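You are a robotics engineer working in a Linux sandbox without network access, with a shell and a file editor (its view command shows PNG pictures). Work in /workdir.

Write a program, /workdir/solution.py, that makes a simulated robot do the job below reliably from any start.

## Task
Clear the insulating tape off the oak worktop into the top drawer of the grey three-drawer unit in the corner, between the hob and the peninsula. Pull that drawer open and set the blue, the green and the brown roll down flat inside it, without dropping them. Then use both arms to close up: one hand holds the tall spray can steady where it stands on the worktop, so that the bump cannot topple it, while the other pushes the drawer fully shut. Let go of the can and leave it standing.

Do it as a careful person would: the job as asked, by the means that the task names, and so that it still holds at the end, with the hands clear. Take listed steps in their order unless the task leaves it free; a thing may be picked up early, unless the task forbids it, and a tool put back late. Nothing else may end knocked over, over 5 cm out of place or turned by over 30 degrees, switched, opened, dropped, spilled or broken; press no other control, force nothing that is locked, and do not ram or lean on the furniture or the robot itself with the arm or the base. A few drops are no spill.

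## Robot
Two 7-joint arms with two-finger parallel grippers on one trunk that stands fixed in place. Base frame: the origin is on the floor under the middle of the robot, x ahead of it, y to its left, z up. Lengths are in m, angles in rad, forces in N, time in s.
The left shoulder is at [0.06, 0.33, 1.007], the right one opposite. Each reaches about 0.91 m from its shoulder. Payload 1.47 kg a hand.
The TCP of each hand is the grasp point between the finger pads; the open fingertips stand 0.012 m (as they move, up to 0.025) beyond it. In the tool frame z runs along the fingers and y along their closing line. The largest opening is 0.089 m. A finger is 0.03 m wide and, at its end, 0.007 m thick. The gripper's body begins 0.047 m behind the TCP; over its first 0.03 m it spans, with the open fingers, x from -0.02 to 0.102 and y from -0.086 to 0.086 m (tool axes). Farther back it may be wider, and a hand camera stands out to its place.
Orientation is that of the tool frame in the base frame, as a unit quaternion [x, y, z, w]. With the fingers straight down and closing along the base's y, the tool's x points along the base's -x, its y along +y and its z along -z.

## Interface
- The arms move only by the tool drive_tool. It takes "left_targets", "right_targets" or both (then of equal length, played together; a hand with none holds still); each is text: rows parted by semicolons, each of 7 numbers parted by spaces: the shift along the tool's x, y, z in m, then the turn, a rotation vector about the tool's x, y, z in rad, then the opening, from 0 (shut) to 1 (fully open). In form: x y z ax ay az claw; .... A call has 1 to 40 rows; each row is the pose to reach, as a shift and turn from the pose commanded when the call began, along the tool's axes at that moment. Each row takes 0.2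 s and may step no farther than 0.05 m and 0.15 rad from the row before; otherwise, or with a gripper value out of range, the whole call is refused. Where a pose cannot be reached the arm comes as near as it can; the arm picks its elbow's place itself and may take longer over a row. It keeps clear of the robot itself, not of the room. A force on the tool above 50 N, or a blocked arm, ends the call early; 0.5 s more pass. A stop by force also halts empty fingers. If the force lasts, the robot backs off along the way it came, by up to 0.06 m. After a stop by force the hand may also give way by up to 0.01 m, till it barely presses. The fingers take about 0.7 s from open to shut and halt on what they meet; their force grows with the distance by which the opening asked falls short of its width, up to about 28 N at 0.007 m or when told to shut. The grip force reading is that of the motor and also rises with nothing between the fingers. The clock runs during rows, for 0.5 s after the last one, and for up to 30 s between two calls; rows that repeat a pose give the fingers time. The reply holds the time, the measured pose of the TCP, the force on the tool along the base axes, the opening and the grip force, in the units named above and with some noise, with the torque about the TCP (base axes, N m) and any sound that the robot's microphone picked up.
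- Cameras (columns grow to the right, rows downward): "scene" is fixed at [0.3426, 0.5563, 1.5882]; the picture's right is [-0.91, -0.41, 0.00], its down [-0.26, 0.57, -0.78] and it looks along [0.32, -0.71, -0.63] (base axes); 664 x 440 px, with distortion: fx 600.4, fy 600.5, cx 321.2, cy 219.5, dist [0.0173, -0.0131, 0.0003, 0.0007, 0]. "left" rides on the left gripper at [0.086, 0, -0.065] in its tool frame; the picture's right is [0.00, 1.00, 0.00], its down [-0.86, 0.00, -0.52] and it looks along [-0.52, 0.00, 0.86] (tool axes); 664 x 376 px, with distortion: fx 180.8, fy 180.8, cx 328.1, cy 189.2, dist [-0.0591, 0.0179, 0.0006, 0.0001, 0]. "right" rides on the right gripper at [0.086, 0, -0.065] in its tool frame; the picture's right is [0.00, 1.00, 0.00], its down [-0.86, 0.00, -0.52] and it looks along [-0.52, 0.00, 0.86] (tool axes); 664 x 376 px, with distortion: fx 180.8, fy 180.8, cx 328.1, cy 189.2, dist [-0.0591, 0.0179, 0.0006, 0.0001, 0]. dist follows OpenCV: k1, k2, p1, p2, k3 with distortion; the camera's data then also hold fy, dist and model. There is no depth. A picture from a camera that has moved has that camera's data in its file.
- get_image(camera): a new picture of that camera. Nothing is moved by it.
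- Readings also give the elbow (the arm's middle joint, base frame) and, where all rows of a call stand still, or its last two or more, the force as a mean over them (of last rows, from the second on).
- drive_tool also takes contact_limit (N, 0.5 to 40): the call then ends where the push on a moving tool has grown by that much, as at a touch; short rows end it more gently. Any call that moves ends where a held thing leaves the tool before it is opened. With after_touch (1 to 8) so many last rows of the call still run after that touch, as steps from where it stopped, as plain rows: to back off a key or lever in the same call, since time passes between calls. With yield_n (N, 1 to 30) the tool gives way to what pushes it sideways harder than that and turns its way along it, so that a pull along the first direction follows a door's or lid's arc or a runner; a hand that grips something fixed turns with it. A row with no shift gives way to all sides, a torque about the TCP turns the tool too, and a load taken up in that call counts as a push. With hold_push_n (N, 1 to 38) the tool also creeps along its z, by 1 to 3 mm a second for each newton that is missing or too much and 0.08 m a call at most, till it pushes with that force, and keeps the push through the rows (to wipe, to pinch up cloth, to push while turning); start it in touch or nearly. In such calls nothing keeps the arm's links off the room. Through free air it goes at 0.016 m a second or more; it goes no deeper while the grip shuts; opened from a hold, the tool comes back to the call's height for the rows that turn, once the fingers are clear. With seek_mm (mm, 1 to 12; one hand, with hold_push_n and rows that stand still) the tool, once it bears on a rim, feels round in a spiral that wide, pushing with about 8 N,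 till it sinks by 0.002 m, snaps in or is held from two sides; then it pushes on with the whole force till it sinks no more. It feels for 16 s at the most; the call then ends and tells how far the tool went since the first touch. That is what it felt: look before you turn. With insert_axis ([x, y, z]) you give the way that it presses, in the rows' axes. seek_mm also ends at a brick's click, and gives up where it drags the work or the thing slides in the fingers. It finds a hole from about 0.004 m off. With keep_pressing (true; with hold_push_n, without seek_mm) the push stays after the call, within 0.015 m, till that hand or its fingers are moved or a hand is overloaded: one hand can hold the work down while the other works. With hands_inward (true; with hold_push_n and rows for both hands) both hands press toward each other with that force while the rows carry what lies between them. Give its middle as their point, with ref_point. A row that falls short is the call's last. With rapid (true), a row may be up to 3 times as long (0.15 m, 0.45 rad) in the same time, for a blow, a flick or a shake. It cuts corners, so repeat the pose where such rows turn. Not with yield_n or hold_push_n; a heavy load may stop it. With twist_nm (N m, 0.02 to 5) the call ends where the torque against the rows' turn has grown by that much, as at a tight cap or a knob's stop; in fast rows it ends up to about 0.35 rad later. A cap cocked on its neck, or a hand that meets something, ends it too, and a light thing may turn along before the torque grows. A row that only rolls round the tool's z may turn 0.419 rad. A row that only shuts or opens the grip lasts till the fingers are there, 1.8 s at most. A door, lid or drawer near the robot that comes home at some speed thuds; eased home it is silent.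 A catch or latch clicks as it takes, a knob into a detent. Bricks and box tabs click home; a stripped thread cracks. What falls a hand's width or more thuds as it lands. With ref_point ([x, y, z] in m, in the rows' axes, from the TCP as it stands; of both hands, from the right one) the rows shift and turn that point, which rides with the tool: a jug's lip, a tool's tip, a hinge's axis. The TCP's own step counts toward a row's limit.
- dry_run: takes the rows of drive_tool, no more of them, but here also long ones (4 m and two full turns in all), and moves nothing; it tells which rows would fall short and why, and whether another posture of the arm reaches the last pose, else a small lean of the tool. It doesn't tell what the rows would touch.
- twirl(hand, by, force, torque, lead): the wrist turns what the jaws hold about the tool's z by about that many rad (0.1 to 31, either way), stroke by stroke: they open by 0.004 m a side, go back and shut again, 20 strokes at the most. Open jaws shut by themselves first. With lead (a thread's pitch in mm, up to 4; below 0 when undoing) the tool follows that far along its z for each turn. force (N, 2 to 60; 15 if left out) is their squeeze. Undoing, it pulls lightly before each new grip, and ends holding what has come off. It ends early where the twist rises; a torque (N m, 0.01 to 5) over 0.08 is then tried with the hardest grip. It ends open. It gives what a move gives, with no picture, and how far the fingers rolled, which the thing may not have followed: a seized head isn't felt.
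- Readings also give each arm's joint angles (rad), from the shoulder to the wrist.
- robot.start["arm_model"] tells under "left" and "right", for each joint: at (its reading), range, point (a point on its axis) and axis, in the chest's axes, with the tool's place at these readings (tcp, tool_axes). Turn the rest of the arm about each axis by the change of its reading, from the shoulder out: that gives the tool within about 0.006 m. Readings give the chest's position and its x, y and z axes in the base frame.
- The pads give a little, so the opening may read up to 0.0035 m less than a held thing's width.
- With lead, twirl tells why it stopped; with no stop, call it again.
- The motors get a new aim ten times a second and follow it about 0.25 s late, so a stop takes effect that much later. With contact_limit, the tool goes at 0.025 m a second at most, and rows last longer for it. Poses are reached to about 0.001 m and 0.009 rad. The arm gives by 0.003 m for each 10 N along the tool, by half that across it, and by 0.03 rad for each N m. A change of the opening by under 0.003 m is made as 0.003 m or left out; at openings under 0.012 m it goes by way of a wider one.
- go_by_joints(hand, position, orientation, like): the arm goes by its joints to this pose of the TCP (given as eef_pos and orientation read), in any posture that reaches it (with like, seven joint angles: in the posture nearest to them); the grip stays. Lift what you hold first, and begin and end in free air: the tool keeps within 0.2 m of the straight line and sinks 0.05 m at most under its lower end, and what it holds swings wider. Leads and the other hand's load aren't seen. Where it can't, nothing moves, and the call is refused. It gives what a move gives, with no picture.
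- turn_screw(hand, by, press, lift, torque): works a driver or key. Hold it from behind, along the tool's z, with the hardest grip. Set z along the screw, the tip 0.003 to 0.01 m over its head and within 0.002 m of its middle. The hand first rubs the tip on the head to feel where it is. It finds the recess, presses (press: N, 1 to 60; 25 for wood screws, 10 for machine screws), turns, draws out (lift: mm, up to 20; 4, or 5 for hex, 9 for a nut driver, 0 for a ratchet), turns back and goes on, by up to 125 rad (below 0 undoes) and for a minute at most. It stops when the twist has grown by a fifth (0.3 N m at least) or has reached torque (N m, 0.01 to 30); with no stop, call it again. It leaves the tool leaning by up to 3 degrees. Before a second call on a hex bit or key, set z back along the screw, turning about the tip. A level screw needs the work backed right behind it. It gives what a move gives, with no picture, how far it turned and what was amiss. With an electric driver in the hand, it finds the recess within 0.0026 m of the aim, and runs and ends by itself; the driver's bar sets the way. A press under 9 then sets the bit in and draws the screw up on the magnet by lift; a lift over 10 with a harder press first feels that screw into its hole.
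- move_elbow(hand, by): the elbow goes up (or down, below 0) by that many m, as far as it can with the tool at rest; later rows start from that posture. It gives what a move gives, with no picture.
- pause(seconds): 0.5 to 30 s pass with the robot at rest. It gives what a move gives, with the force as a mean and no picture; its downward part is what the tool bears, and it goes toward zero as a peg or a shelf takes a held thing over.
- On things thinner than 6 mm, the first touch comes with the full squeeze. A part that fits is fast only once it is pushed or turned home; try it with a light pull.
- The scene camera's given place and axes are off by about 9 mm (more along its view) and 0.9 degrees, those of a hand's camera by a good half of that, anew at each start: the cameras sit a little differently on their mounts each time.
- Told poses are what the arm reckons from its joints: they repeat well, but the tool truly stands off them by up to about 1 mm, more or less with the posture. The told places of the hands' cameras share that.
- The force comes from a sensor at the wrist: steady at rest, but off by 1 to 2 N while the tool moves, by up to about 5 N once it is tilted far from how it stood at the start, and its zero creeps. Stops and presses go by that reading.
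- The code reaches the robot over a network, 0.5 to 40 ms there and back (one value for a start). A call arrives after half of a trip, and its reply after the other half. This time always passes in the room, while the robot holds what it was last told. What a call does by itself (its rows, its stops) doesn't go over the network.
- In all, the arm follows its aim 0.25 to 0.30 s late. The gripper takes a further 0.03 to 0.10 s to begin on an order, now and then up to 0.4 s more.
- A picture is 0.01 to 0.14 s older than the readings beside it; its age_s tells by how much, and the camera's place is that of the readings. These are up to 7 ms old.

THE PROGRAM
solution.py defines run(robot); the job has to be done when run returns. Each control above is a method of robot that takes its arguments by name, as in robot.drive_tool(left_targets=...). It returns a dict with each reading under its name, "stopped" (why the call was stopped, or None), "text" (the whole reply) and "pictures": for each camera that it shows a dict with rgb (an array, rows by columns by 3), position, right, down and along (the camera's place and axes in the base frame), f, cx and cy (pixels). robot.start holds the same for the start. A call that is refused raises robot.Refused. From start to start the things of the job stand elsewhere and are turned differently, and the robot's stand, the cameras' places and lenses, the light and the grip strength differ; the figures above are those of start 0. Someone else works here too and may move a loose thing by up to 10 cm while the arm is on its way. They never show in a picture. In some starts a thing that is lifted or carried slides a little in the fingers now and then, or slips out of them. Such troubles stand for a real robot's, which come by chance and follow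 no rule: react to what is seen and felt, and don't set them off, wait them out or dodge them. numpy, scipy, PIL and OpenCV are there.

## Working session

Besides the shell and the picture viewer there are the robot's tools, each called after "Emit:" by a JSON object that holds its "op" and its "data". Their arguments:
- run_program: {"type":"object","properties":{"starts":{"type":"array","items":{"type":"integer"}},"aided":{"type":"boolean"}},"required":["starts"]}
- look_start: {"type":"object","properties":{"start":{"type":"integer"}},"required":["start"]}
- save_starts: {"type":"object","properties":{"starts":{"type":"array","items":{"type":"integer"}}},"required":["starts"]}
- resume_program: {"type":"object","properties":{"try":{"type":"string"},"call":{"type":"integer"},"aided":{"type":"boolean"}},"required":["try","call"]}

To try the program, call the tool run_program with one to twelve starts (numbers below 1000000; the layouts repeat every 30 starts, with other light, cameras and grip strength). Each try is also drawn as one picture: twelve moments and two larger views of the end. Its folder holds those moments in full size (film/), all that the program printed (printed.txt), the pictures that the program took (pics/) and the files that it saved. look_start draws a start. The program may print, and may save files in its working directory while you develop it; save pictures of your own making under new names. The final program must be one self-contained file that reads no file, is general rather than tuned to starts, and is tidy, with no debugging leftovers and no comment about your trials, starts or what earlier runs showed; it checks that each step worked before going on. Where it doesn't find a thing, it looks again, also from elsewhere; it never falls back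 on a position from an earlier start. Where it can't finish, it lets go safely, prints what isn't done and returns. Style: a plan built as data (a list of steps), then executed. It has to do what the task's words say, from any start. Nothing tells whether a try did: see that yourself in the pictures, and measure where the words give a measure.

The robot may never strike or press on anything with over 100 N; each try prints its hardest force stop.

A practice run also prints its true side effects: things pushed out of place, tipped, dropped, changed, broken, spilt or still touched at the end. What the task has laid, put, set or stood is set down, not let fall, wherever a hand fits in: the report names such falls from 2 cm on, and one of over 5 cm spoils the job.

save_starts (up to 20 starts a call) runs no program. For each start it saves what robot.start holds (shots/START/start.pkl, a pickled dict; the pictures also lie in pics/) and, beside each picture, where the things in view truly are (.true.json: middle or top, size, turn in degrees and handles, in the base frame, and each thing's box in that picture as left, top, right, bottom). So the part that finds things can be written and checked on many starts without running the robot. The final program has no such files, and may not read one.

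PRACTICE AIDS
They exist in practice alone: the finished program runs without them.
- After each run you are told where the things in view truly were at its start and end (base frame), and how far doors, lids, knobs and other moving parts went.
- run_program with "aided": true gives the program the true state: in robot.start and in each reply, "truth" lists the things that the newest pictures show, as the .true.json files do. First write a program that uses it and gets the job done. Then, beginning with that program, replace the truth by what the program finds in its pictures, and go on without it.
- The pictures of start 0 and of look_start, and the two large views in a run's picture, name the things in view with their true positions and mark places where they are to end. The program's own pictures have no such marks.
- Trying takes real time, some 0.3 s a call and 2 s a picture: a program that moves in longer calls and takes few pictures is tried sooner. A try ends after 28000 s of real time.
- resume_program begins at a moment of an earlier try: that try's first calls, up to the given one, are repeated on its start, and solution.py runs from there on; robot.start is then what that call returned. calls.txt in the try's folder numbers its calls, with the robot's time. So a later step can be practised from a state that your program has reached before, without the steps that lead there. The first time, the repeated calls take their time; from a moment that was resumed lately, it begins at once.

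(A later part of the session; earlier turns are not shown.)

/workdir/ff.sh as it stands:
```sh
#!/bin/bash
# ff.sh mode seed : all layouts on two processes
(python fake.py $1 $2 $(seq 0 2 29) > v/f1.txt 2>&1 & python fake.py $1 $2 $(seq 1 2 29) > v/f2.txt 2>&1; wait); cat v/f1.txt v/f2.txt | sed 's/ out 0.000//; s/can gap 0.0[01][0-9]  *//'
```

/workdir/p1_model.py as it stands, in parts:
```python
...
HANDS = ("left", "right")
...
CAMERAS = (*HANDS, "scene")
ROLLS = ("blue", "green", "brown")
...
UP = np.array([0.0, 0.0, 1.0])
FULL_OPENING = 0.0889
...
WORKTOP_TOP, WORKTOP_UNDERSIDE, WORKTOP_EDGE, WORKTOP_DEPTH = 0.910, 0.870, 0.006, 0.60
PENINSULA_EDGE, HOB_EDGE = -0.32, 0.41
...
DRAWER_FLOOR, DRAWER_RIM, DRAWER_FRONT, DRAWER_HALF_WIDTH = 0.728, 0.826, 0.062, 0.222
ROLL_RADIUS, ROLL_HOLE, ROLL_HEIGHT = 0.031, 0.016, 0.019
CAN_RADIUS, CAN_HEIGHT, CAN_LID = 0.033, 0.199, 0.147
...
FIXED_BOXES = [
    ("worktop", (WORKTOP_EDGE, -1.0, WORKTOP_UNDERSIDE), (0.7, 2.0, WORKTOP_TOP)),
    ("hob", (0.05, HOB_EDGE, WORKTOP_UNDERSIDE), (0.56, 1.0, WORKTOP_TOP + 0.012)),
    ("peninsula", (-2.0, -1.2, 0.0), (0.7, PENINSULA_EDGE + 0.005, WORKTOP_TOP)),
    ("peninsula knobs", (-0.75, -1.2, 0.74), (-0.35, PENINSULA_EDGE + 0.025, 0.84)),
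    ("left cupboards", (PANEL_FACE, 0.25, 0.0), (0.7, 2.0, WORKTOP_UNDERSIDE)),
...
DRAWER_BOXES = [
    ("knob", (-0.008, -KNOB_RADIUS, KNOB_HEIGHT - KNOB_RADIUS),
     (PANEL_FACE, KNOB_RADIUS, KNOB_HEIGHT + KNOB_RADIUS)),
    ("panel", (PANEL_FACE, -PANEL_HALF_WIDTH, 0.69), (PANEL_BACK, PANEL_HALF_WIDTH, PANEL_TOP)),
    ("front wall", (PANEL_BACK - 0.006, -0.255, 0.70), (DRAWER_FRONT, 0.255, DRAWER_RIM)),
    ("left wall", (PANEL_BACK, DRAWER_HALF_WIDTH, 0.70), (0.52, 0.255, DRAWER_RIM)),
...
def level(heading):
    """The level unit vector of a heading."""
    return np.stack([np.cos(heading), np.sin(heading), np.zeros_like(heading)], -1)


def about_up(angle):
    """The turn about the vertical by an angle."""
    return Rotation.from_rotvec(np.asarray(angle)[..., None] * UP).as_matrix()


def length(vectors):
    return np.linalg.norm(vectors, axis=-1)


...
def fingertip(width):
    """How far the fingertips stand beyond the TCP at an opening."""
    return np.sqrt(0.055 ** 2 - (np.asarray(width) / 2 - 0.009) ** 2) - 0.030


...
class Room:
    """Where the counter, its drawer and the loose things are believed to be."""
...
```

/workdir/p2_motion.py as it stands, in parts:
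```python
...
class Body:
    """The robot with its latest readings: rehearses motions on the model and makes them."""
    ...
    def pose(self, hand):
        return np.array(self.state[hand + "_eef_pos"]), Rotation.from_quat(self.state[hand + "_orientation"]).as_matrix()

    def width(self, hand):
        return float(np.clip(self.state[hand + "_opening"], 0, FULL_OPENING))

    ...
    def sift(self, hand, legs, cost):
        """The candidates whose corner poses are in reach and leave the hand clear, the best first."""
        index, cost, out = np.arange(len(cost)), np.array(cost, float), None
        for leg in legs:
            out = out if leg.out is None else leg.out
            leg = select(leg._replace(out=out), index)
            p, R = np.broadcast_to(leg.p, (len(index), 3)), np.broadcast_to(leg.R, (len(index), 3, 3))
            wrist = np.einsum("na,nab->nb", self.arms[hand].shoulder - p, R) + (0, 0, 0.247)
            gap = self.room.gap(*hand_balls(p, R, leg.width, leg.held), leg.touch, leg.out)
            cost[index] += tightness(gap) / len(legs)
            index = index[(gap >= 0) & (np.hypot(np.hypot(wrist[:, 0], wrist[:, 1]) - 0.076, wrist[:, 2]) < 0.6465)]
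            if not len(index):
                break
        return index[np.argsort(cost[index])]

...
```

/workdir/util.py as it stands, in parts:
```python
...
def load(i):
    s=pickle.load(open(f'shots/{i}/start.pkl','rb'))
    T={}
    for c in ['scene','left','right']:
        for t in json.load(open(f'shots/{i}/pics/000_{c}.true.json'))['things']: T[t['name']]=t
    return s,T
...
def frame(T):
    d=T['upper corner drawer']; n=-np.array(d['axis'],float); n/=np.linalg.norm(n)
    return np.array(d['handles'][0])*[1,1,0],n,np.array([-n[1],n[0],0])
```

```bash
cd /workdir; (./ff.sh - 1 > v/ff_a.txt 2>&1 &) ; cat > rp.py <<'EOF'
"""recorded runs: calls with their pictures"""
import pickle,glob,os,json,numpy as np,cv2
def loadpic(p):
    d=json.load(open(p.replace('.png','.json')))
    d={k:(np.array(v) if isinstance(v,list) else v) for k,v in d.items()}
    d['rgb']=cv2.imread(p)[:,:,::-1].copy(); d['file']=p
    return d
def record(d):
    start=pickle.load(open(d+'/start.pkl','rb'));calls=pickle.load(open(d+'/calls.pkl','rb'))
    fs=sorted(glob.glob(d+'/pics/*.png'))
    start['pictures']={c:loadpic(f'{d}/pics/000_{c}.png') for c in('left','right','scene')}
    fs=[f for f in fs if not os.path.basename(f).startswith('000')];k=0
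    for c in calls:
        c['files']=[]
        for cam,tr in c['pics']:
            assert fs[k].endswith(cam+'.png'),(fs[k],cam);c['files'].append(fs[k]);k+=1
    return start,calls
def sheet(files,out,cols=3,w=664,labels=None):
    ims=[]
    for k,f in enumerate(files):
        im=cv2.imread(f) if isinstance(f,str) else f
        im=cv2.resize(im,(w,int(w*376/664)),interpolation=cv2.INTER_AREA)
        cv2.putText(im,labels[k] if labels else (f[5:].replace('/pics/',' ')[:-4] if isinstance(f,str) else ''),(3,12),0,0.42,(0,255,255),1);ims.append(im)
    while len(ims)%cols: ims.append(ims[0]*0)
    cv2.imwrite(out,np.vstack([np.hstack(ims[k:k+cols]) for k in range(0,len(ims),cols)]))
EOF
python - <<'EOF'
from rp import *
st,calls=record('runs/010_start46')
for k,c in enumerate(calls):
    if c['files']: print(k,c['method'],c['args'] if c['method']!='expect' else '',[os.path.basename(f)[:5] for f in c['files']],end=' | ')
print([ (t['name'],sorted(t)) for t in st['truth']][:3])
import glob
fs=[f'shots/{i}/pics/000_{c}.png' for i in (0,2,6,17) for c in('scene','left','right')]
sheet(fs,'v/a.png',3,560)
EOF
```

```text
1 look () ['001_l', '002_r', '003_s'] | 2 look () ['012_l', '013_r', '014_s'] | 3 see_knob ('right',) ['022_r'] | 5 see_drawer () ['033_l', '034_r', '035_s'] | 6 look () ['045_l', '046_r', '047_s'] | 7 map_drawer ('left',) ['048_l'] | 8 look () ['049_l', '050_r', '051_s'] | 9 look () ['055_l', '056_r', '057_s'] | 10 look () ['060_l', '061_r', '062_s'] | 12 see_held ('left', 'blue') ['065_l'] | 13 see_held ('left', 'blue') ['069_l'] | 15 look () ['077_l', '078_r', '079_s'] | 16 look () ['080_l', '081_r', '082_s'] | 17 look () ['087_l', '088_r', '089_s'] | 18 look () ['092_l', '093_r', '094_s'] | 20 see_held ('left', 'green') ['097_l'] | 21 see_held ('left',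 'green') ['101_l'] | 23 look () ['109_l', '110_r', '111_s'] | 24 look () ['112_l', '113_r', '114_s'] | 25 look () ['117_l', '118_r', '119_s'] | 26 look () ['122_l', '123_r', '124_s'] | 28 see_held ('left', 'brown') ['127_l'] | 29 see_held ('left', 'brown') ['131_l'] | 31 look () ['138_l', '139_r', '140_s'] | 32 look () ['144_l', '145_r', '146_s'] | 33 look () ['147_l', '148_r', '149_s'] | 34 look (('left', 'right', 'scene'),) ['151_l', '152_r', '153_s'] | 35 look (('left',),) ['155_l'] | 36 look (('left',),) ['157_l'] | 37 look (('left',),) ['159_l'] | 38 look (('left',),) ['161_l'] | 39 look (('left',),) ['163_l'] | 40 look (('left',),) ['165_l'] | 41 look (('left',),) ['167_l'] | 42 look (('left',),) ['170_l'] | 49 see_drawer () ['183_l', '184_r', '185_s'] | 50 look () ['194_l', '195_r', '196_s'] | [('upper corner drawer', ['axis', 'centre', 'handles', 'moves', 'name', 'now', 'shut_open']), ('blue insulating tape', ['centre', 'foot_top_z', 'name', 'size', 'tilt', 'yaw']), ('green insulating tape', ['centre', 'foot_top_z', 'name', 'size', 'tilt', 'yaw'])]
```

View /workdir/v/a.png

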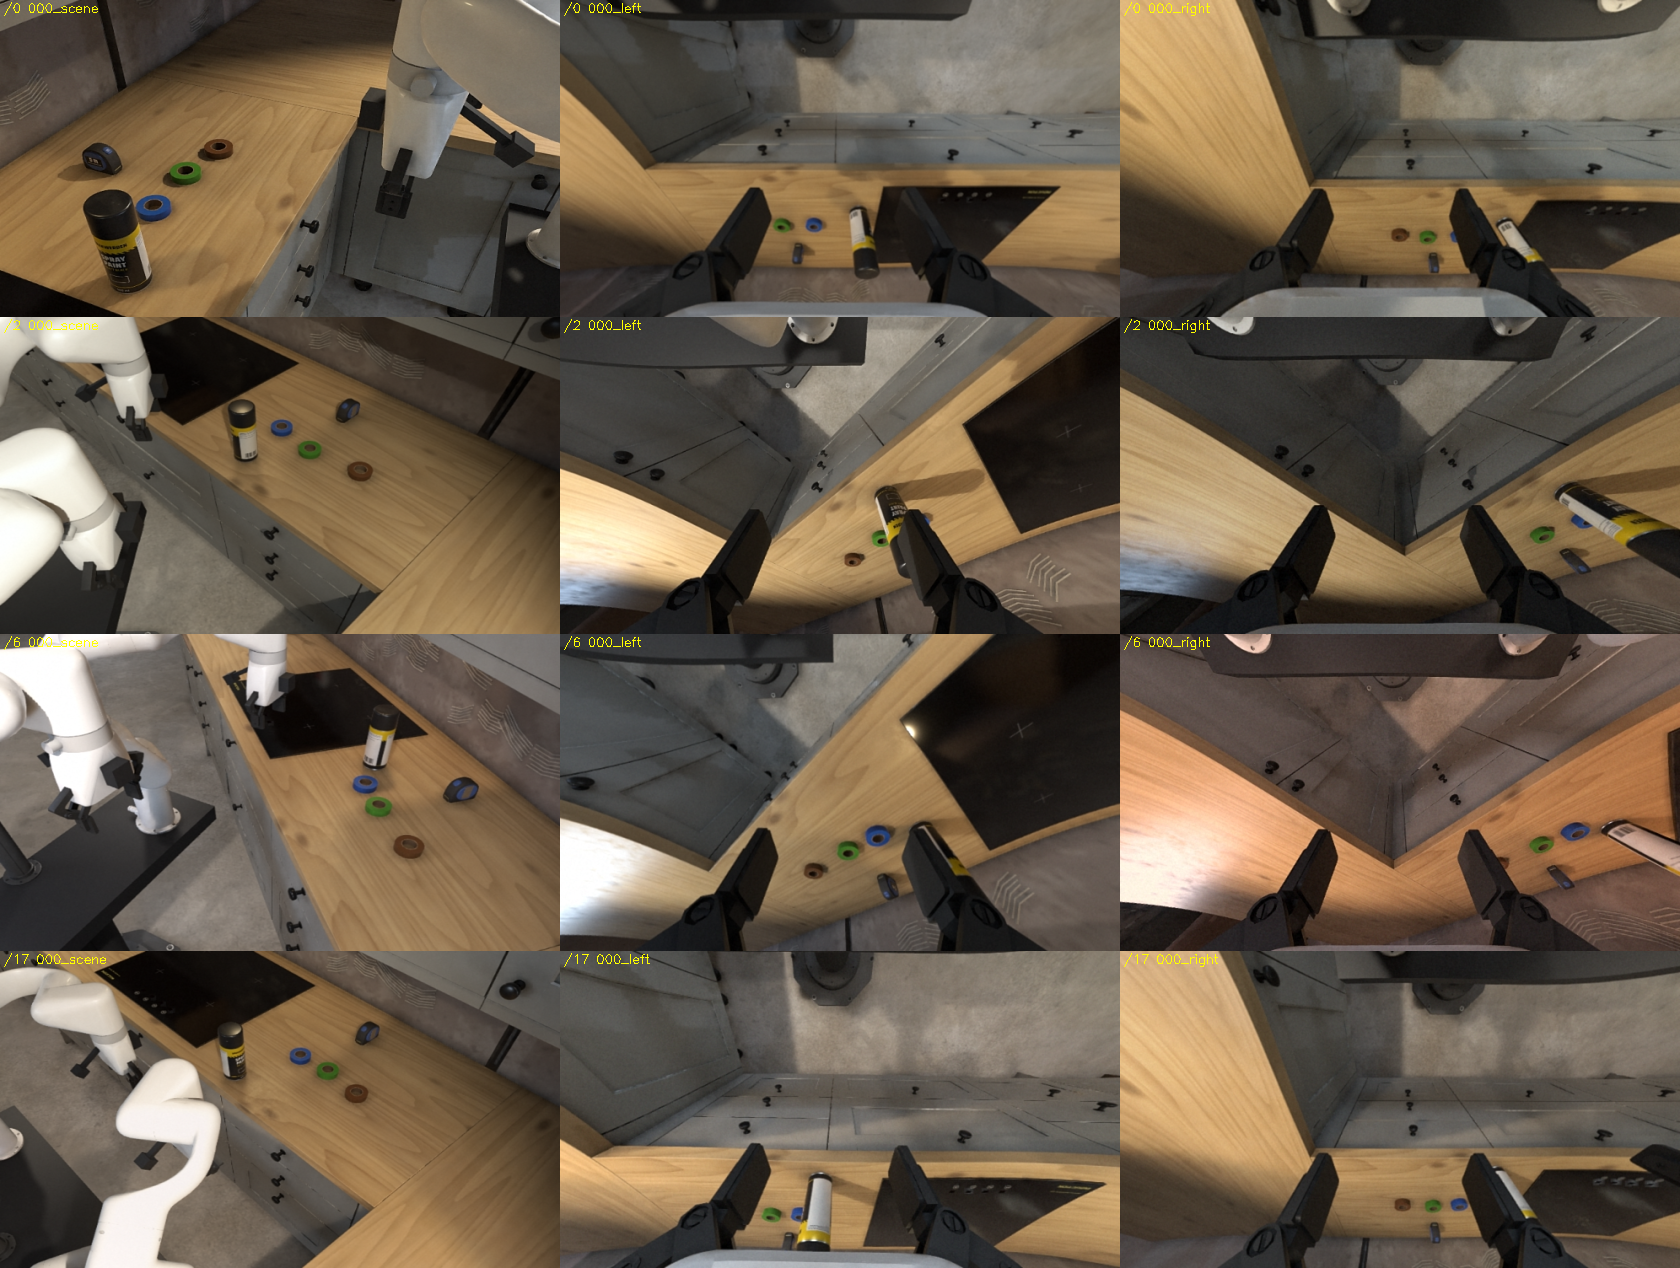

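```bash
cd /workdir; python - <<'EOF'
from rp import *
d='runs/010_start46/pics/'
fs=[glob.glob(d+f'{n:03d}_*.png')[0] for n in (12,22,33,34,35,48,55,60,62,65,69,77,79,151,159,170,184,185)]
sheet(fs,'v/a.png',3,560)
EOF
```

```text
(no output)
```

View /workdir/v/a.png

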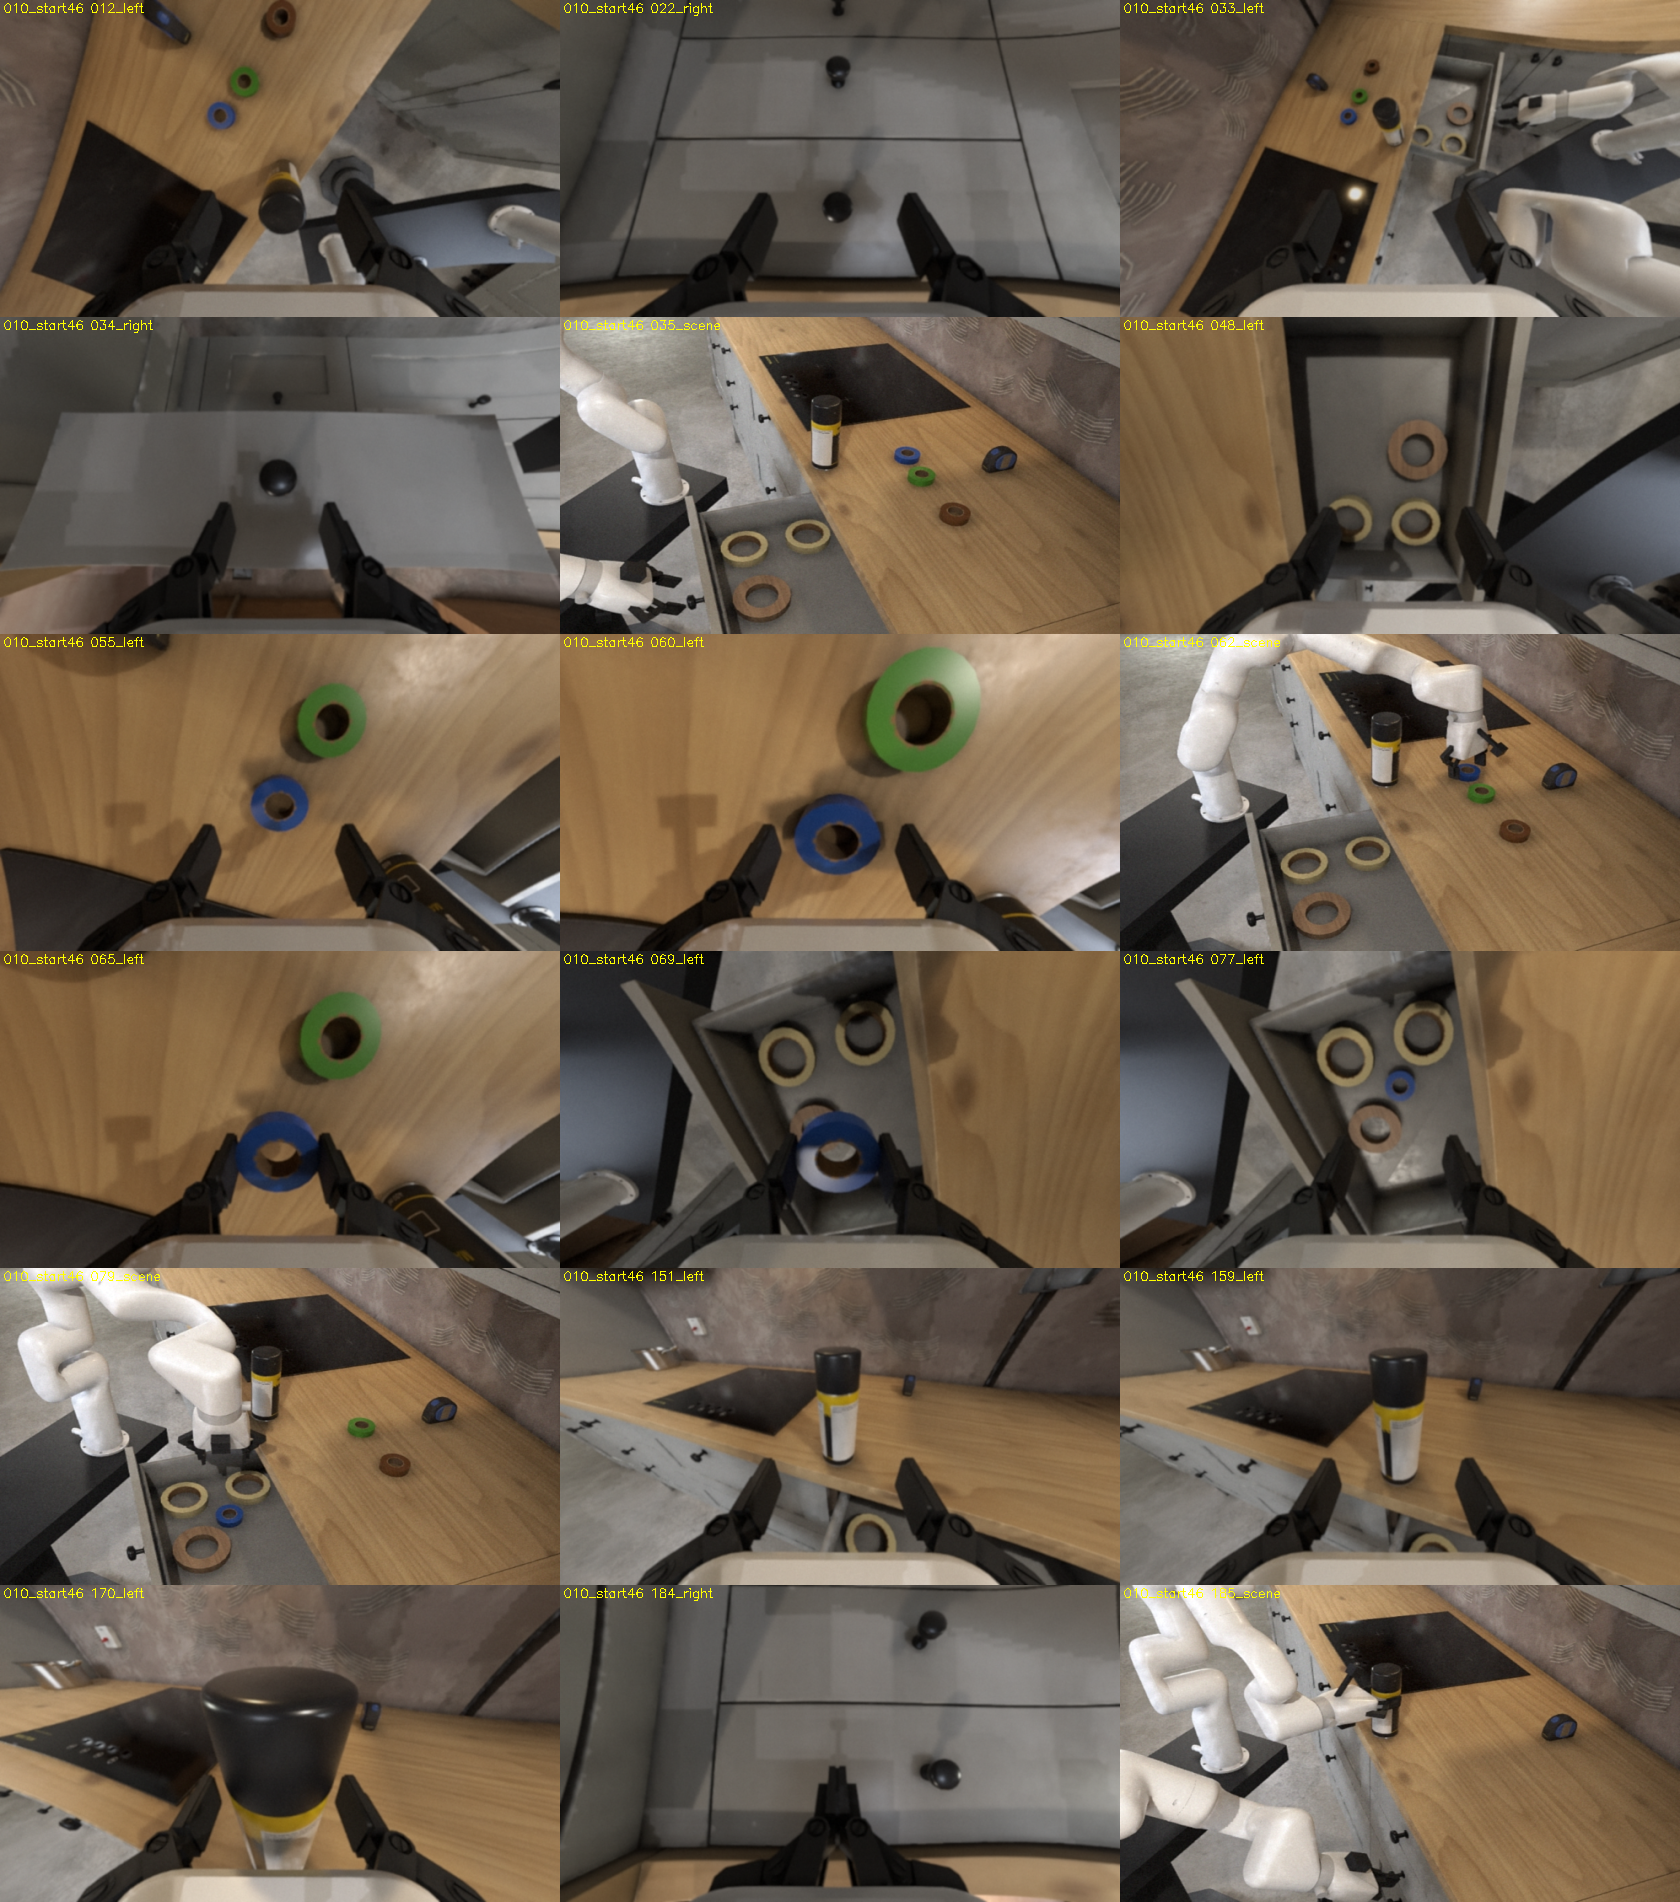

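```bash
cd /workdir; cat v/ff_a.txt | cut -c1-150; python - <<'EOF'
from util import *
import collections
c=collections.Counter()
for i in range(40):
    s,T=load(i)
    for k,p in s['pictures'].items(): c[(k,p['model'],tuple(np.round(p['dist'],3)),p['rgb'].shape,p['rgb'].dtype.name)]+=1
print(c); print(sorted(p), type(p['position']))
print([round(load(i)[0]['pictures']['left']['f']) for i in range(0,40,3)])
s,T=load(0)
for t in T.values(): print({k:v for k,v in t.items() if k in('name','centre','size','foot_top_z')})
from rp import record
st,calls=record('runs/010_start46')
for t in calls[7]['pics'][0][1]: print({k:v for k,v in t.items() if k in('name','centre','size','foot_top_z')})
EOF
```

```text
Counter({('scene', 'radial', (np.float64(0.017), np.float64(-0.013), np.float64(0.0), np.float64(0.001), np.float64(0.0)), (440, 664, 3), 'uint8'): 40, ('right', 'radial', (np.float64(-0.059), np.float64(0.018), np.float64(0.001), np.float64(0.0), np.float64(0.0)), (376, 664, 3), 'uint8'): 40, ('left', 'radial', (np.float64(-0.059), np.float64(0.018), np.float64(0.001), np.float64(0.0), np.float64(0.0)), (376, 664, 3), 'uint8'): 40})
['age_s', 'along', 'cx', 'cy', 'dist', 'down', 'f', 'fy', 'model', 'position', 'rgb', 'right'] <class 'numpy.ndarray'>
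[181, 181, 181, 181, 181, 181, 181, 181, 181, 181, 181, 181, 181, 181]
{'name': 'upper corner drawer', 'centre': [0.761, -0.16, 0.756]}
{'name': 'blue insulating tape', 'centre': [0.799, 0.03, 0.919], 'size': [0.062, 0.062, 0.019], 'foot_top_z': [0.91, 0.929]}
{'name': 'green insulating tape', 'centre': [0.804, -0.092, 0.919], 'size': [0.062, 0.062, 0.019], 'foot_top_z': [0.91, 0.929]}
{'name': 'brown insulating tape', 'centre': [0.787, -0.201, 0.919], 'size': [0.062, 0.062, 0.019], 'foot_top_z': [0.91, 0.929]}
{'name': 'spray can', 'centre': [0.734, 0.192, 0.999], 'size': [0.066, 0.066, 0.179], 'foot_top_z': [0.91, 1.089]}
{'name': 'lid', 'centre': [0.734, 0.192, 1.083], 'size': [0.066, 0.066, 0.051], 'foot_top_z': [1.057, 1.109]}
{'name': 'upper corner drawer', 'centre': [0.547, 0.179, 0.756]}
{'name': 'blue insulating tape', 'centre': [0.636, 0.576, 0.919], 'size': [0.062, 0.062, 0.019], 'foot_top_z': [0.91, 0.929]}
{'name': 'upper corner drawer', 'size': [0.444, 0.426]}
{'name': 'green insulating tape', 'centre': [0.695, 0.501, 0.92], 'size': [0.062, 0.062, 0.019], 'foot_top_z': [0.91, 0.929]}
{'name': 'brown insulating tape', 'centre': [0.799, 0.396, 0.919], 'size': [0.062, 0.062, 0.019], 'foot_top_z': [0.91, 0.929]}
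{'name': 'spray can', 'centre': [0.471, 0.461, 0.999], 'size': [0.066, 0.066, 0.179], 'foot_top_z': [0.91, 1.089]}
{'name': 'roll of oak edging', 'centre': [0.495, 0.12, 0.739], 'size': [0.12, 0.12, 0.022], 'foot_top_z': [0.728, 0.75]}
{'name': 'roll of masking tape', 'centre': [0.378, 0.232, 0.741], 'size': [0.108, 0.108, 0.025], 'foot_top_z': [0.728, 0.753]}
{'name': 'roll of masking tape', 'centre': [0.488, 0.338, 0.741], 'size': [0.108, 0.108, 0.025], 'foot_top_z': [0.728, 0.753]}
{'name': 'lid', 'centre': [0.471, 0.461, 1.083], 'size': [0.066, 0.066, 0.051], 'foot_top_z': [1.057, 1.109]}
```

```bash
cd /workdir; cat > p3_vision.py <<'EOF'
# Things are found by their outlines. An outline maps a batch of guesses and the camera's place to a list
# of (colour feature, points, steps): the steps run counter-clockwise round what is high in that feature.
Fit = namedtuple("Fit", "where quality share")
RIM = level(np.arange(28) * 2 * np.pi / 28)
CAN_PARTS = (("dark", CAN_LID, CAN_HEIGHT), ("yellow", CAN_LID - 0.02, CAN_LID), ("cool", 0.0, CAN_LID - 0.02))
KNOB_HEAD = 0.010
CLUTTER_RADIUS, CLUTTER_HEIGHT = 0.028, 0.06  # of other small things on the worktop
STORED_HEIGHT = 0.024                         # of what lies in the drawer already


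def colour_features(rgb):
    """Colour ratios, which shade and colour cast hardly change, scaled so that a clear edge is a step of 1 or more."""
    r, g, b = np.log(cv2.GaussianBlur(np.asarray(rgb, np.float32), (0, 0), 0.7) + 6).transpose(2, 0, 1)
    return {"blue": np.maximum(0, b - np.maximum(r, g) - 0.1) / 0.2,
            "green": np.maximum(0, g - np.maximum(r, b) - 0.1) / 0.2,
            "yellow": np.maximum(0, np.minimum(r, g) - b - 0.65) / 0.3,
            "brown": (r - g) / 0.12, "warm": (r - b) / 0.3, "cool": (b - r) / 0.3, "dark": -g / 0.4}


def cylinder(feet, eye, radius, height, axes=np.eye(3), capped=True):
    """Points and steps round cylinders that rise along the third axis or, if not capped, round bands on them."""
    eye, radius = (eye - feet) @ axes, np.broadcast_to(radius, len(feet))[:, None]
    facing = (eye @ RIM.T > radius).astype(float)
    ring, arc = radius[..., None] * RIM, radius[..., None] * np.cross(UP, RIM) * 2 * np.pi / len(RIM)
    points = [ring, ring + height * UP]
    steps = [arc * facing[..., None], arc * ((capped & (eye[:, 2:] > height)) - facing)[..., None]]
    count, half = int(height / 0.008) + 1, np.arccos(radius / np.maximum(radius, length(eye[:, None, :2])))
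    for side in (1, -1):
        flank = radius[..., None] * level(np.arctan2(eye[:, 1:2], eye[:, :1]) + side * half)
        points.append(flank + (np.arange(count)[:, None] + 0.5) / count * height * UP)
        steps.append(np.broadcast_to(side * height / count * UP * (half > 0)[..., None], points[-1].shape))
    return feet[:, None] + np.concatenate(points, 1) @ axes.T, np.concatenate(steps, 1) @ axes.T


def polyline(corners, count):
    """Points and steps along lines through corners, for a batch of them."""
    steps = np.repeat(np.diff(corners, axis=1) / count, count, 1)
    return corners[:, :1] + np.cumsum(steps, 1) - steps / 2, steps


def standing(name, floor):
    """The outline of a loose thing on a floor, for guesses of its x and y."""
    def outline(xy, eye):
        feet = xy @ np.eye(2, 3) + floor * UP
        if name == "can":
            return [(feature, *cylinder(feet + low * UP, eye, CAN_RADIUS, high - low, capped=high == CAN_HEIGHT))
                    for feature, low, high in CAN_PARTS]
        if name in ROLLS:
            return [(name, *cylinder(feet, eye, ROLL_RADIUS, ROLL_HEIGHT))]
        return [(feature, *cylinder(feet, eye, CLUTTER_RADIUS, CLUTTER_HEIGHT)) for feature in ("dark", "cool")]
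    return outline


def stored_outline(guesses, eye):
    """The outline of a round thing on the drawer's grey floor, for guesses of its x, y and radius."""
    feet = guesses[:, :2] @ np.eye(2, 3) + DRAWER_FLOOR * UP
    return [("warm", *cylinder(feet, eye, guesses[:, 2], STORED_HEIGHT))]


def counter_outline(guesses, eye):
    """Where the wood of the peninsula and the worktop ends, for guesses of the counter's x, y and heading."""
    origin, axes, parts = guesses[:, :2] @ np.eye(2, 3), about_up(guesses[:, 2]), []
    eye = np.einsum("na,nab->nb", eye - origin, axes)
    corner = (WORKTOP_EDGE, PENINSULA_EDGE, 0.0)
    for ends, face_shows in (([(-0.9, PENINSULA_EDGE, 0.0), corner], eye[:, 1] > PENINSULA_EDGE),
                             ([corner, (WORKTOP_EDGE, 0.9, 0.0)], eye[:, 0] < WORKTOP_EDGE)):
        height = np.where(face_shows, WORKTOP_UNDERSIDE, WORKTOP_TOP)[:, None] * UP
        corners = (origin + height)[:, None] + np.array(ends[::-1]) @ np.swapaxes(axes, 1, 2)
        parts.append(("warm", *polyline(corners, 30)))
    return parts


def grid(*ticks):
    return np.stack(np.meshgrid(*ticks, indexing="ij"), -1).reshape(-1, len(ticks))


def fit(views, outline, guesses, step, units=1.0, peaks=1, finest=0.0005, beside=()):
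    """Refine the best few of some guesses, a step apart, till the outline lies on the pictures' edges.

    A fit's quality is the mean contrast along what can be seen of the outline, and its share is how much that is.
    """
    def match(guesses, blur, screened=True):
        return sum(view.match(outline, guesses, blur, beside if screened else None) for view in views)

    scores, fits = match(guesses, step, False)[0], []
    around = grid(*[(0, -1, 1, -2, 2)] * guesses.shape[1]) * units
    for _ in range(peaks):
        best, size = guesses[np.argmax(scores)], step
        scores[length(guesses[:, :2] - best[:2]) < 0.03] = -np.inf
        while size > finest:
            size /= 2
            contrast, shown, whole = match(best + size * around, size)
            top = np.argmax(contrast)
            best = best + size * around[top]
        fits.append(Fit(best, contrast[top] / max(shown[top], 1e-9), shown[top] / whole[top]))
    return sorted(fits, key=lambda fit: -fit.quality * min(1.0, fit.share + 0.4))


class View:
    """One picture, with the camera's place and what stands in its sight."""

    def __init__(self, camera, picture, eyes):
        self.camera, self.picture, self.eyes = camera, picture, eyes
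        self.features = colour_features(picture["rgb"])
        self.told = Rotation.from_matrix(np.array([picture[axis] for axis in ("right", "down", "along")]).T)
        balls = [eyes.body.balls(hand) for hand in HANDS]
        self.centres, self.radii = (np.concatenate(part) for part in zip(*balls))
        self.radii = self.radii * (length(self.centres - picture["position"]) > self.radii + 0.005)

    def place(self, error=None):
        """The camera's true place and axes, given its mounting error or else by the best estimate of that."""
        error = self.eyes.estimate[self.camera] if error is None else error
        return self.picture["position"] + self.told.apply(error[:3]), (self.told * Rotation.from_rotvec(error[3:])).as_matrix()

    def pixels(self, points, error=None):
        picture, (eye, axes) = self.picture, self.place(error)
        local = (points - eye) @ axes
        x, y = np.moveaxis(local[..., :2] / np.maximum(local[..., 2:], 1e-6), -1, 0)
        k1, k2, p1, p2, k3 = picture["dist"]
        square = np.minimum(x * x + y * y, 1.3 * (picture["cx"] ** 2 + picture["cy"] ** 2) / picture["f"] ** 2)
        gain = 1 + square * (k1 + square * (k2 + square * k3))
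        x, y = x.clip(-5, 5), y.clip(-5, 5)
        return np.stack([picture["cx"] + picture["f"] * (x * gain + 2 * p1 * x * y + p2 * (square + 2 * x * x)),
                         picture["cy"] + picture["fy"] * (y * gain + 2 * p2 * x * y + p1 * (square + 2 * y * y))], -1)

    def clear_sight(self, points, beside):
        """Which points are not hidden by the robot, the can or the furniture, leaving out the things named."""
        eye, room, centres, radii = self.place()[0], self.eyes.body.room, self.centres, self.radii
        clear, rays = np.ones(len(points), bool), points - eye
        if "all" in beside:
            return clear
        if room:
            rays_local = rays @ room.axes
            rays_local[np.abs(rays_local) < 1e-9] = 1e-9
            for boxes, out in ((FIXED_BOXES, 0.0), (DRAWER_BOXES, room.out)):
                corners = np.array([box[1:] for box in boxes if box[0] not in beside]) - (out, 0, 0)
                crossings = (corners - room.local(eye))[None] / rays_local[:, None, None]
                enters, leaves = crossings.min(2).max(-1), crossings.max(2).min(-1)
                clear &= ~((enters < leaves) & (enters > 0) & (enters < 1 - 0.004 / length(rays)[:, None])).any(1)
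            if "can" in room.posts and "can" not in beside:
                stack = np.r_[room.posts["can"].xy, WORKTOP_TOP] + np.linspace(0.02, CAN_HEIGHT - 0.02, 8)[:, None] * UP
                centres, radii = np.r_[centres, stack], np.r_[radii, np.full(8, CAN_RADIUS + 0.005)]
        along = np.clip(rays @ (centres - eye).T / length(rays)[:, None] ** 2, 0, 1)
        return clear & (length(eye + along[..., None] * rays[:, None] - centres) >= radii).all(1)

    def match(self, outline, guesses, blur, beside):
        """For each guess, summed along its outline: the contrast, the length in sight and the whole length.

        What hides the first guess is taken to hide them all; without beside, nothing does.
        """
        eye, sums = self.place()[0], np.zeros((3, len(guesses)))
        for feature, points, steps in outline(guesses, eye):
            sight = eye - points
            distance = length(sight)
            outward = np.cross(steps, sight)
            weight = length(outward) / distance
            reach = np.maximum(blur, 2.0 * distance / self.picture["f"])
            outward *= (reach / np.maximum(length(outward), 1e-12))[..., None]
            inside, outside = (cv2.remap(self.features[feature], self.pixels(side).astype(np.float32), None,
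                                         cv2.INTER_LINEAR, borderValue=np.nan) for side in (points - outward, points + outward))
            shown = np.isfinite(inside + outside)
            if beside is not None:
                shown &= self.clear_sight(points[0], beside)
            contrast = np.tanh(np.where(shown, inside - outside, 0))
            sums += [(weight * contrast).sum(1), (weight * shown).sum(1), weight.sum(1)]
        return sums


class Estimate:
    """A Kalman filter over named groups of numbers: the cameras' mounting errors and the places of things."""

    def __init__(self):
        self.slots, self.mean, self.covariance = {}, np.zeros(0), np.zeros((0, 0))

    def __getitem__(self, name):
        return self.mean[self.slots[name]]

    def reset(self, name, mean, spread):
        if name not in self.slots:
            self.slots[name] = len(self.mean) + np.arange(len(mean))
            self.mean, self.covariance = np.r_[self.mean, mean], np.pad(self.covariance, (0, len(mean)))
        slots = self.slots[name]
        self.mean[slots] = mean
        self.covariance[slots] = self.covariance[:, slots] = 0
        self.loosen(name, spread)

    def loosen(self, name, spread):
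        self.covariance[self.slots[name], self.slots[name]] += np.square(spread)

    def update(self, names, predict, measured, noise):
        """Take in a measurement that depends on the named groups. False if it is too unlikely to be right."""
        slots = np.concatenate([self.slots[name] for name in names])
        expected = predict(self.mean[slots])
        slopes = np.array([(predict(self.mean[slots] + nudge) - expected) / 1e-5 for nudge in 1e-5 * np.eye(len(slots))])
        shared, surprise = self.covariance[:, slots] @ slopes, measured - expected
        trust = np.linalg.inv(slopes.T @ shared[slots] + noise ** 2 * np.eye(len(measured)))
        LOGF(f"      kf {names} surprise {surprise.round(1)} noise {noise:.1f} chi2 {surprise @ trust @ surprise:.1f}")
        if surprise @ trust @ surprise > 20:
            return False
        self.mean = self.mean + shared @ trust @ surprise
        self.covariance = self.covariance - shared @ trust @ shared.T
        return True


class Eyes:
    """Finds things in the pictures and keeps the room's model up to date."""

    def __init__(self, robot, body):
        self.robot, self.body, self.estimate = robot, body, Estimate()
        self.seen = set()  # what the last look found
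        self.sightings = {}
        for camera in CAMERAS:
            scale = 1.0 if camera == "scene" else 0.6
            self.estimate.reset(camera, np.zeros(6), scale * np.array([0.005, 0.005, 0.008, 0.01, 0.01, 0.01]))

    def views(self, cameras=CAMERAS):
        views = [View(camera, self.robot.get_image(camera=camera)["pictures"][camera], self) for camera in cameras]
        for view in views:
            if view.camera in HANDS and self.body.width(view.camera) > FULL_OPENING - 0.002:
                for side in (1, -1):
                    self.see_fingertip(view, side)
        return views

    def is_news(self, view, name, pixels):
        """False for a sighting that only repeats this camera's last one of the thing."""
        last, self.sightings[view.camera, name] = self.sightings.get((view.camera, name)), pixels
        return last is None or np.abs(pixels - last).max() > 1.5

    def see_fingertip(self, view, side):
        """Where an open finger shows in its camera's picture tells how that camera is mounted."""
        (p, R), inner, tip = self.body.pose(view.camera), FULL_OPENING / 2, fingertip(FULL_OPENING)
        corners = np.array([(0.015, inner + 0.007, tip - 0.015), (0.015, inner + 0.007, tip), (0.015, inner, tip),
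                            (-0.015, inner, tip), (-0.015, inner, tip - 0.015)])[::side] * (1, side, 1) @ R.T + p
        across = view.place()[1][:, :2].T

        def outline(shifts, eye):
            return [("dark", *polyline(corners + (shifts @ across)[:, None], 8))]
        if (view.camera, side) not in self.sightings:
            found, = fit([view], outline, grid(*[np.arange(-0.012, 0.0121, 0.002)] * 2), 0.002, finest=0.0002, beside=("all",))
            LOGF(f"      finger {view.camera} {side} {(1000 * found.where).round(1)} q {found.quality:.2f}")
            pixel = view.pixels(corners[2] + found.where @ across)
            if found.quality > 0.75 and self.estimate.update([view.camera], lambda error: view.pixels(corners[2], error), pixel, 1.0):
                self.sightings[view.camera, side] = pixel

    def find_counter(self):
        """The room, placed by the inner corner where the peninsula meets the worktop, or None."""
        guesses = grid(np.arange(0.2, 1.0, 0.05), np.arange(-0.7, 0.71, 0.05), np.arange(-1.4, 1.41, 0.1))
        guesses = guesses[(guesses[:, :2] * level(guesses[:, 2])[:, :2]).sum(1) > 0.2]
        found = fit(self.views(), counter_outline, guesses, 0.05, (1, 1, 2), peaks=3, finest=0.001)[0]
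        LOGF(f"      counter {found}")
        return Room(found.where[:2], found.where[2]) if found.quality > 0.6 and found.share > 0.2 else None
EOF
cat > vt.py <<'EOF'
import sys,os,time
os.environ['OMP_NUM_THREADS']=os.environ['OPENBLAS_NUM_THREADS']='1'
LOG=[]
def LOGF(s): LOG.append(s)
def DBG(*a): pass
for f in ('p1_model.py','p2_motion.py','p3_vision.py'): exec(compile(open(f).read(),f,'exec'))
np.set_printoptions(precision=3,suppress=True,linewidth=170)
class Shot:
    def __init__(s,start): s.start=start; s.queue=None
    def get_image(s,camera):
        if s.queue is None: return dict(pictures=s.start['pictures'])
        return dict(pictures={camera:s.queue[camera]})
def draw(view,outline,where,im=None,colour=(0,255,0),scale=1,beside=()):
    if im is None: im=cv2.resize(view.picture['rgb'][:,:,::-1],None,fx=scale,fy=scale,interpolation=cv2.INTER_CUBIC)
    for f,p,s in outline(np.array([where],float),view.place()[0]):
        ok=view.clear_sight(p[0],beside)
        for uv,st,o in zip(view.pixels(p[0]),s[0],ok):
            if length(st)>0: cv2.circle(im,tuple(int(v) for v in ((uv+0.5)*scale-0.5).round()),1,colour if o else (0,0,255),-1)
    return im
EOF
cat > t_counter.py <<'EOF'
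from vt import *
from util import load,frame
import re
E=[];F=[]
for i in range(40):
    s,T=load(i);O,n,l=frame(T);rb=Shot(s);b=Body(rb);e=Eyes(rb,b);LOG.clear();t=time.time();room=e.find_counter()
    fs=[l for l in LOG if 'finger' in l];c=[l for l in LOG if 'counter' in l][0]
    for l in fs:
        m=re.search(r'finger (\w+) (-?1) \[(.*)\] q (.*)',l);F.append((i,m[1]=='left',int(m[2]),*map(float,m[3].split()),float(m[4])))
    q=re.findall(r'float64\(([\d.]+)',c)
    if room:
        d=room.local(O);E.append((d[0]*1e3,d[1]*1e3,np.degrees(room.heading-np.arctan2(n[1],n[0])),float(q[0]),float(q[1])))
        if length(d)>0.012: print(i,np.array(E[-1]))
    else: print(i,c)
E=np.array(E);F=np.array(F);print(time.time()-t,'s');print(E.mean(0),E.std(0),E.min(0),E.max(0),sep='\n')
for sd in(1,-1): print(sd,F[F[:,2]==sd][:,3:].mean(0),F[F[:,2]==sd][:,3:].std(0),np.percentile(F[F[:,2]==sd][:,5],[5,25,50,75]))
EOF
python t_counter.py
```

```text
8 [13.803 -2.678  0.658  0.676  0.608]
31       counter Fit(where=array([0.537, 0.245, 0.795]), quality=np.float64(0.5481945303595958), share=np.float64(0.686784193225246))
0.48967647552490234 s
[-0.097  0.196 -0.16   0.739  0.611]
[4.389 3.353 0.43  0.063 0.046]
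[-9.473 -5.312 -1.133  0.615  0.527]
[13.803 10.121  0.658  0.84   0.713]
1 [-0.084  1.237  0.86 ] [5.864 4.313 0.163] [0.58 0.75 0.94 0.98]
-1 [-1.5    0.325  0.98 ] [3.886 2.207 0.026] [0.919 0.97  0.99  1.   ]
```

```bash
cd /workdir; cat > t_f.py <<'EOF'
from vt import *
from util import load
ims=[]
for i,h in((0,'left'),(2,'right'),(6,'right'),(17,'left')):
    s,T=load(i);rb=Shot(s);b=Body(rb);e=Eyes(rb,b);v=View(h,s['pictures'][h],e)
    im=cv2.resize((255*(v.picture['rgb'][:,:,::-1]/255)**0.6).astype(np.uint8),None,fx=4,fy=4,interpolation=cv2.INTER_CUBIC)
    p,R=b.pose(h);inner,tip=FULL_OPENING/2,fingertip(FULL_OPENING)
    for side in(1,-1):
        c=np.array([(0.015, inner + 0.007, tip - 0.015), (0.015, inner + 0.007, tip), (0.015, inner, tip),(-0.015, inner, tip), (-0.015, inner, tip - 0.015)])[::side] * (1, side, 1) @ R.T + p
        cv2.polylines(im,[((v.pixels(c)+0.5)*4).astype(np.int32)],False,(0,255,0))
        cv2.circle(im,tuple(int(a) for a in v.pixels(c)[0]*4),4,(0,0,255),-1)
    ims.append(np.hstack([im[205*4:300*4,200*4:290*4],im[205*4:300*4,370*4:460*4]]))
cv2.imwrite('v/a.png',np.vstack([np.hstack(ims[:2]),np.hstack(ims[2:])]))
EOF
python t_f.py
```

```text
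(no output)
```

View /workdir/v/a.png

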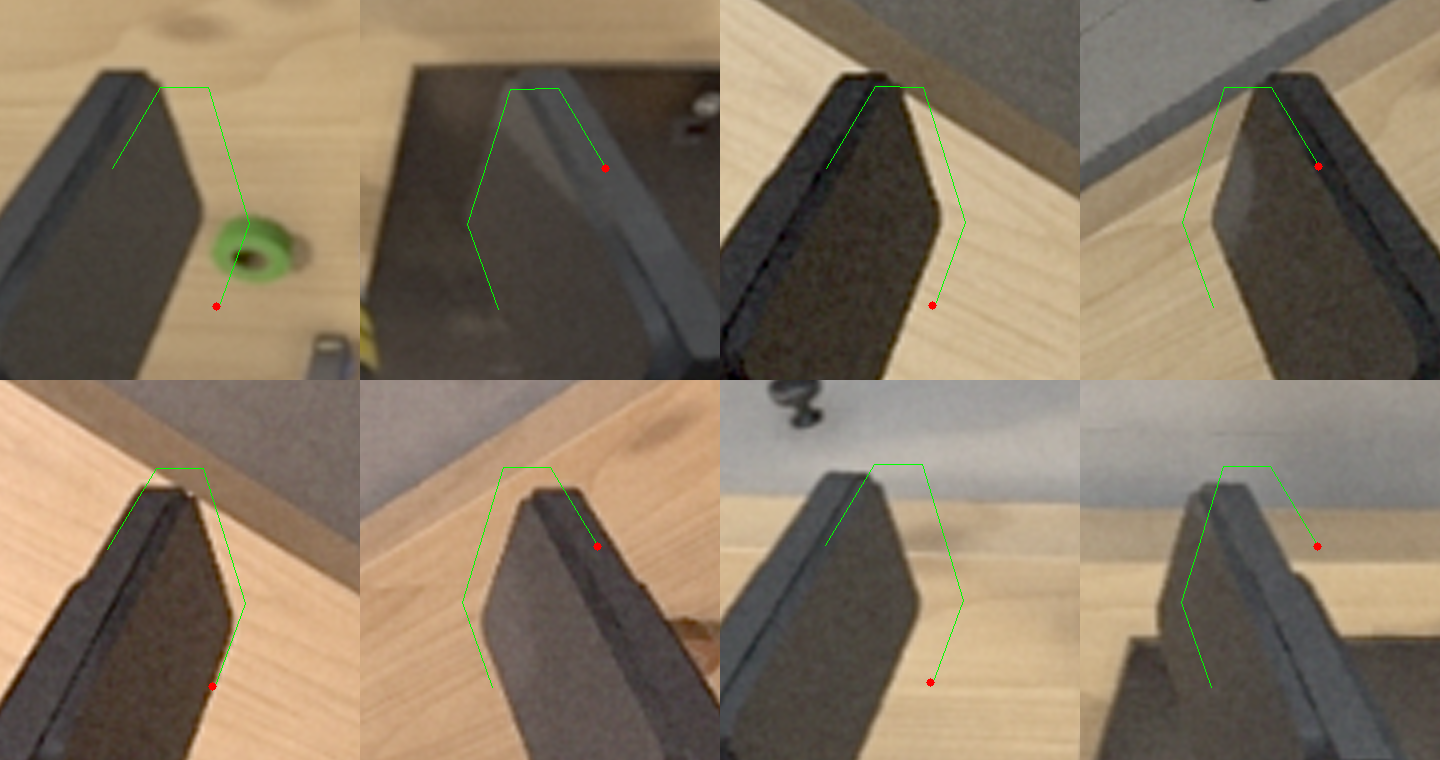

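```bash
cd /workdir; sed -i 's/found.quality > 0.75 and self.estimate/found.quality > 0.92 and self.estimate/' p3_vision.py; cat >> t_counter.py <<'EOF'
G=F[F[:,5]>0.92]
for sd in(1,-1): g=G[G[:,2]==sd][:,3:5];print(sd,len(g),g.mean(0),g.std(0))
P=np.array([np.r_[a[3:5],b[3:5]] for a in G for b in G if (a[:2]==b[:2]).all() and a[2]==1 and b[2]==-1])
D=np.c_[(P[:,0]+P[:,2])/2,(P[:,0]-P[:,2])/2,(P[:,1]+P[:,3])/2,(P[:,1]-P[:,3])/2];print(len(D),D.mean(0),D.std(0),np.abs(D).max(0))
EOF
python t_counter.py; cat v/ff_a.txt | cut -c1-140
```

```text
31       counter Fit(where=array([0.537, 0.245, 0.795]), quality=np.float64(0.5481945303595958), share=np.float64(0.686784193225246))
0.8678696155548096 s
[-0.338  0.384 -0.224  0.734  0.612]
[3.79  3.331 0.449 0.063 0.044]
[-9.473 -5.312 -1.133  0.605  0.527]
[ 8.51  10.121  0.658  0.826  0.707]
1 [-0.084  1.237  0.86 ] [5.864 4.313 0.163] [0.58 0.75 0.94 0.98]
-1 [-1.695  0.773  0.979] [3.704 2.912 0.026] [0.919 0.97  0.99  0.992]
1 41 [0.539 0.576] [3.435 3.278]
-1 75 [-1.681  0.811] [3.693 2.992]
38 [-0.155  0.808  0.175  0.262] [2.168 2.499 1.783 1.597] [5.   6.4  4.45 4.3 ]
```

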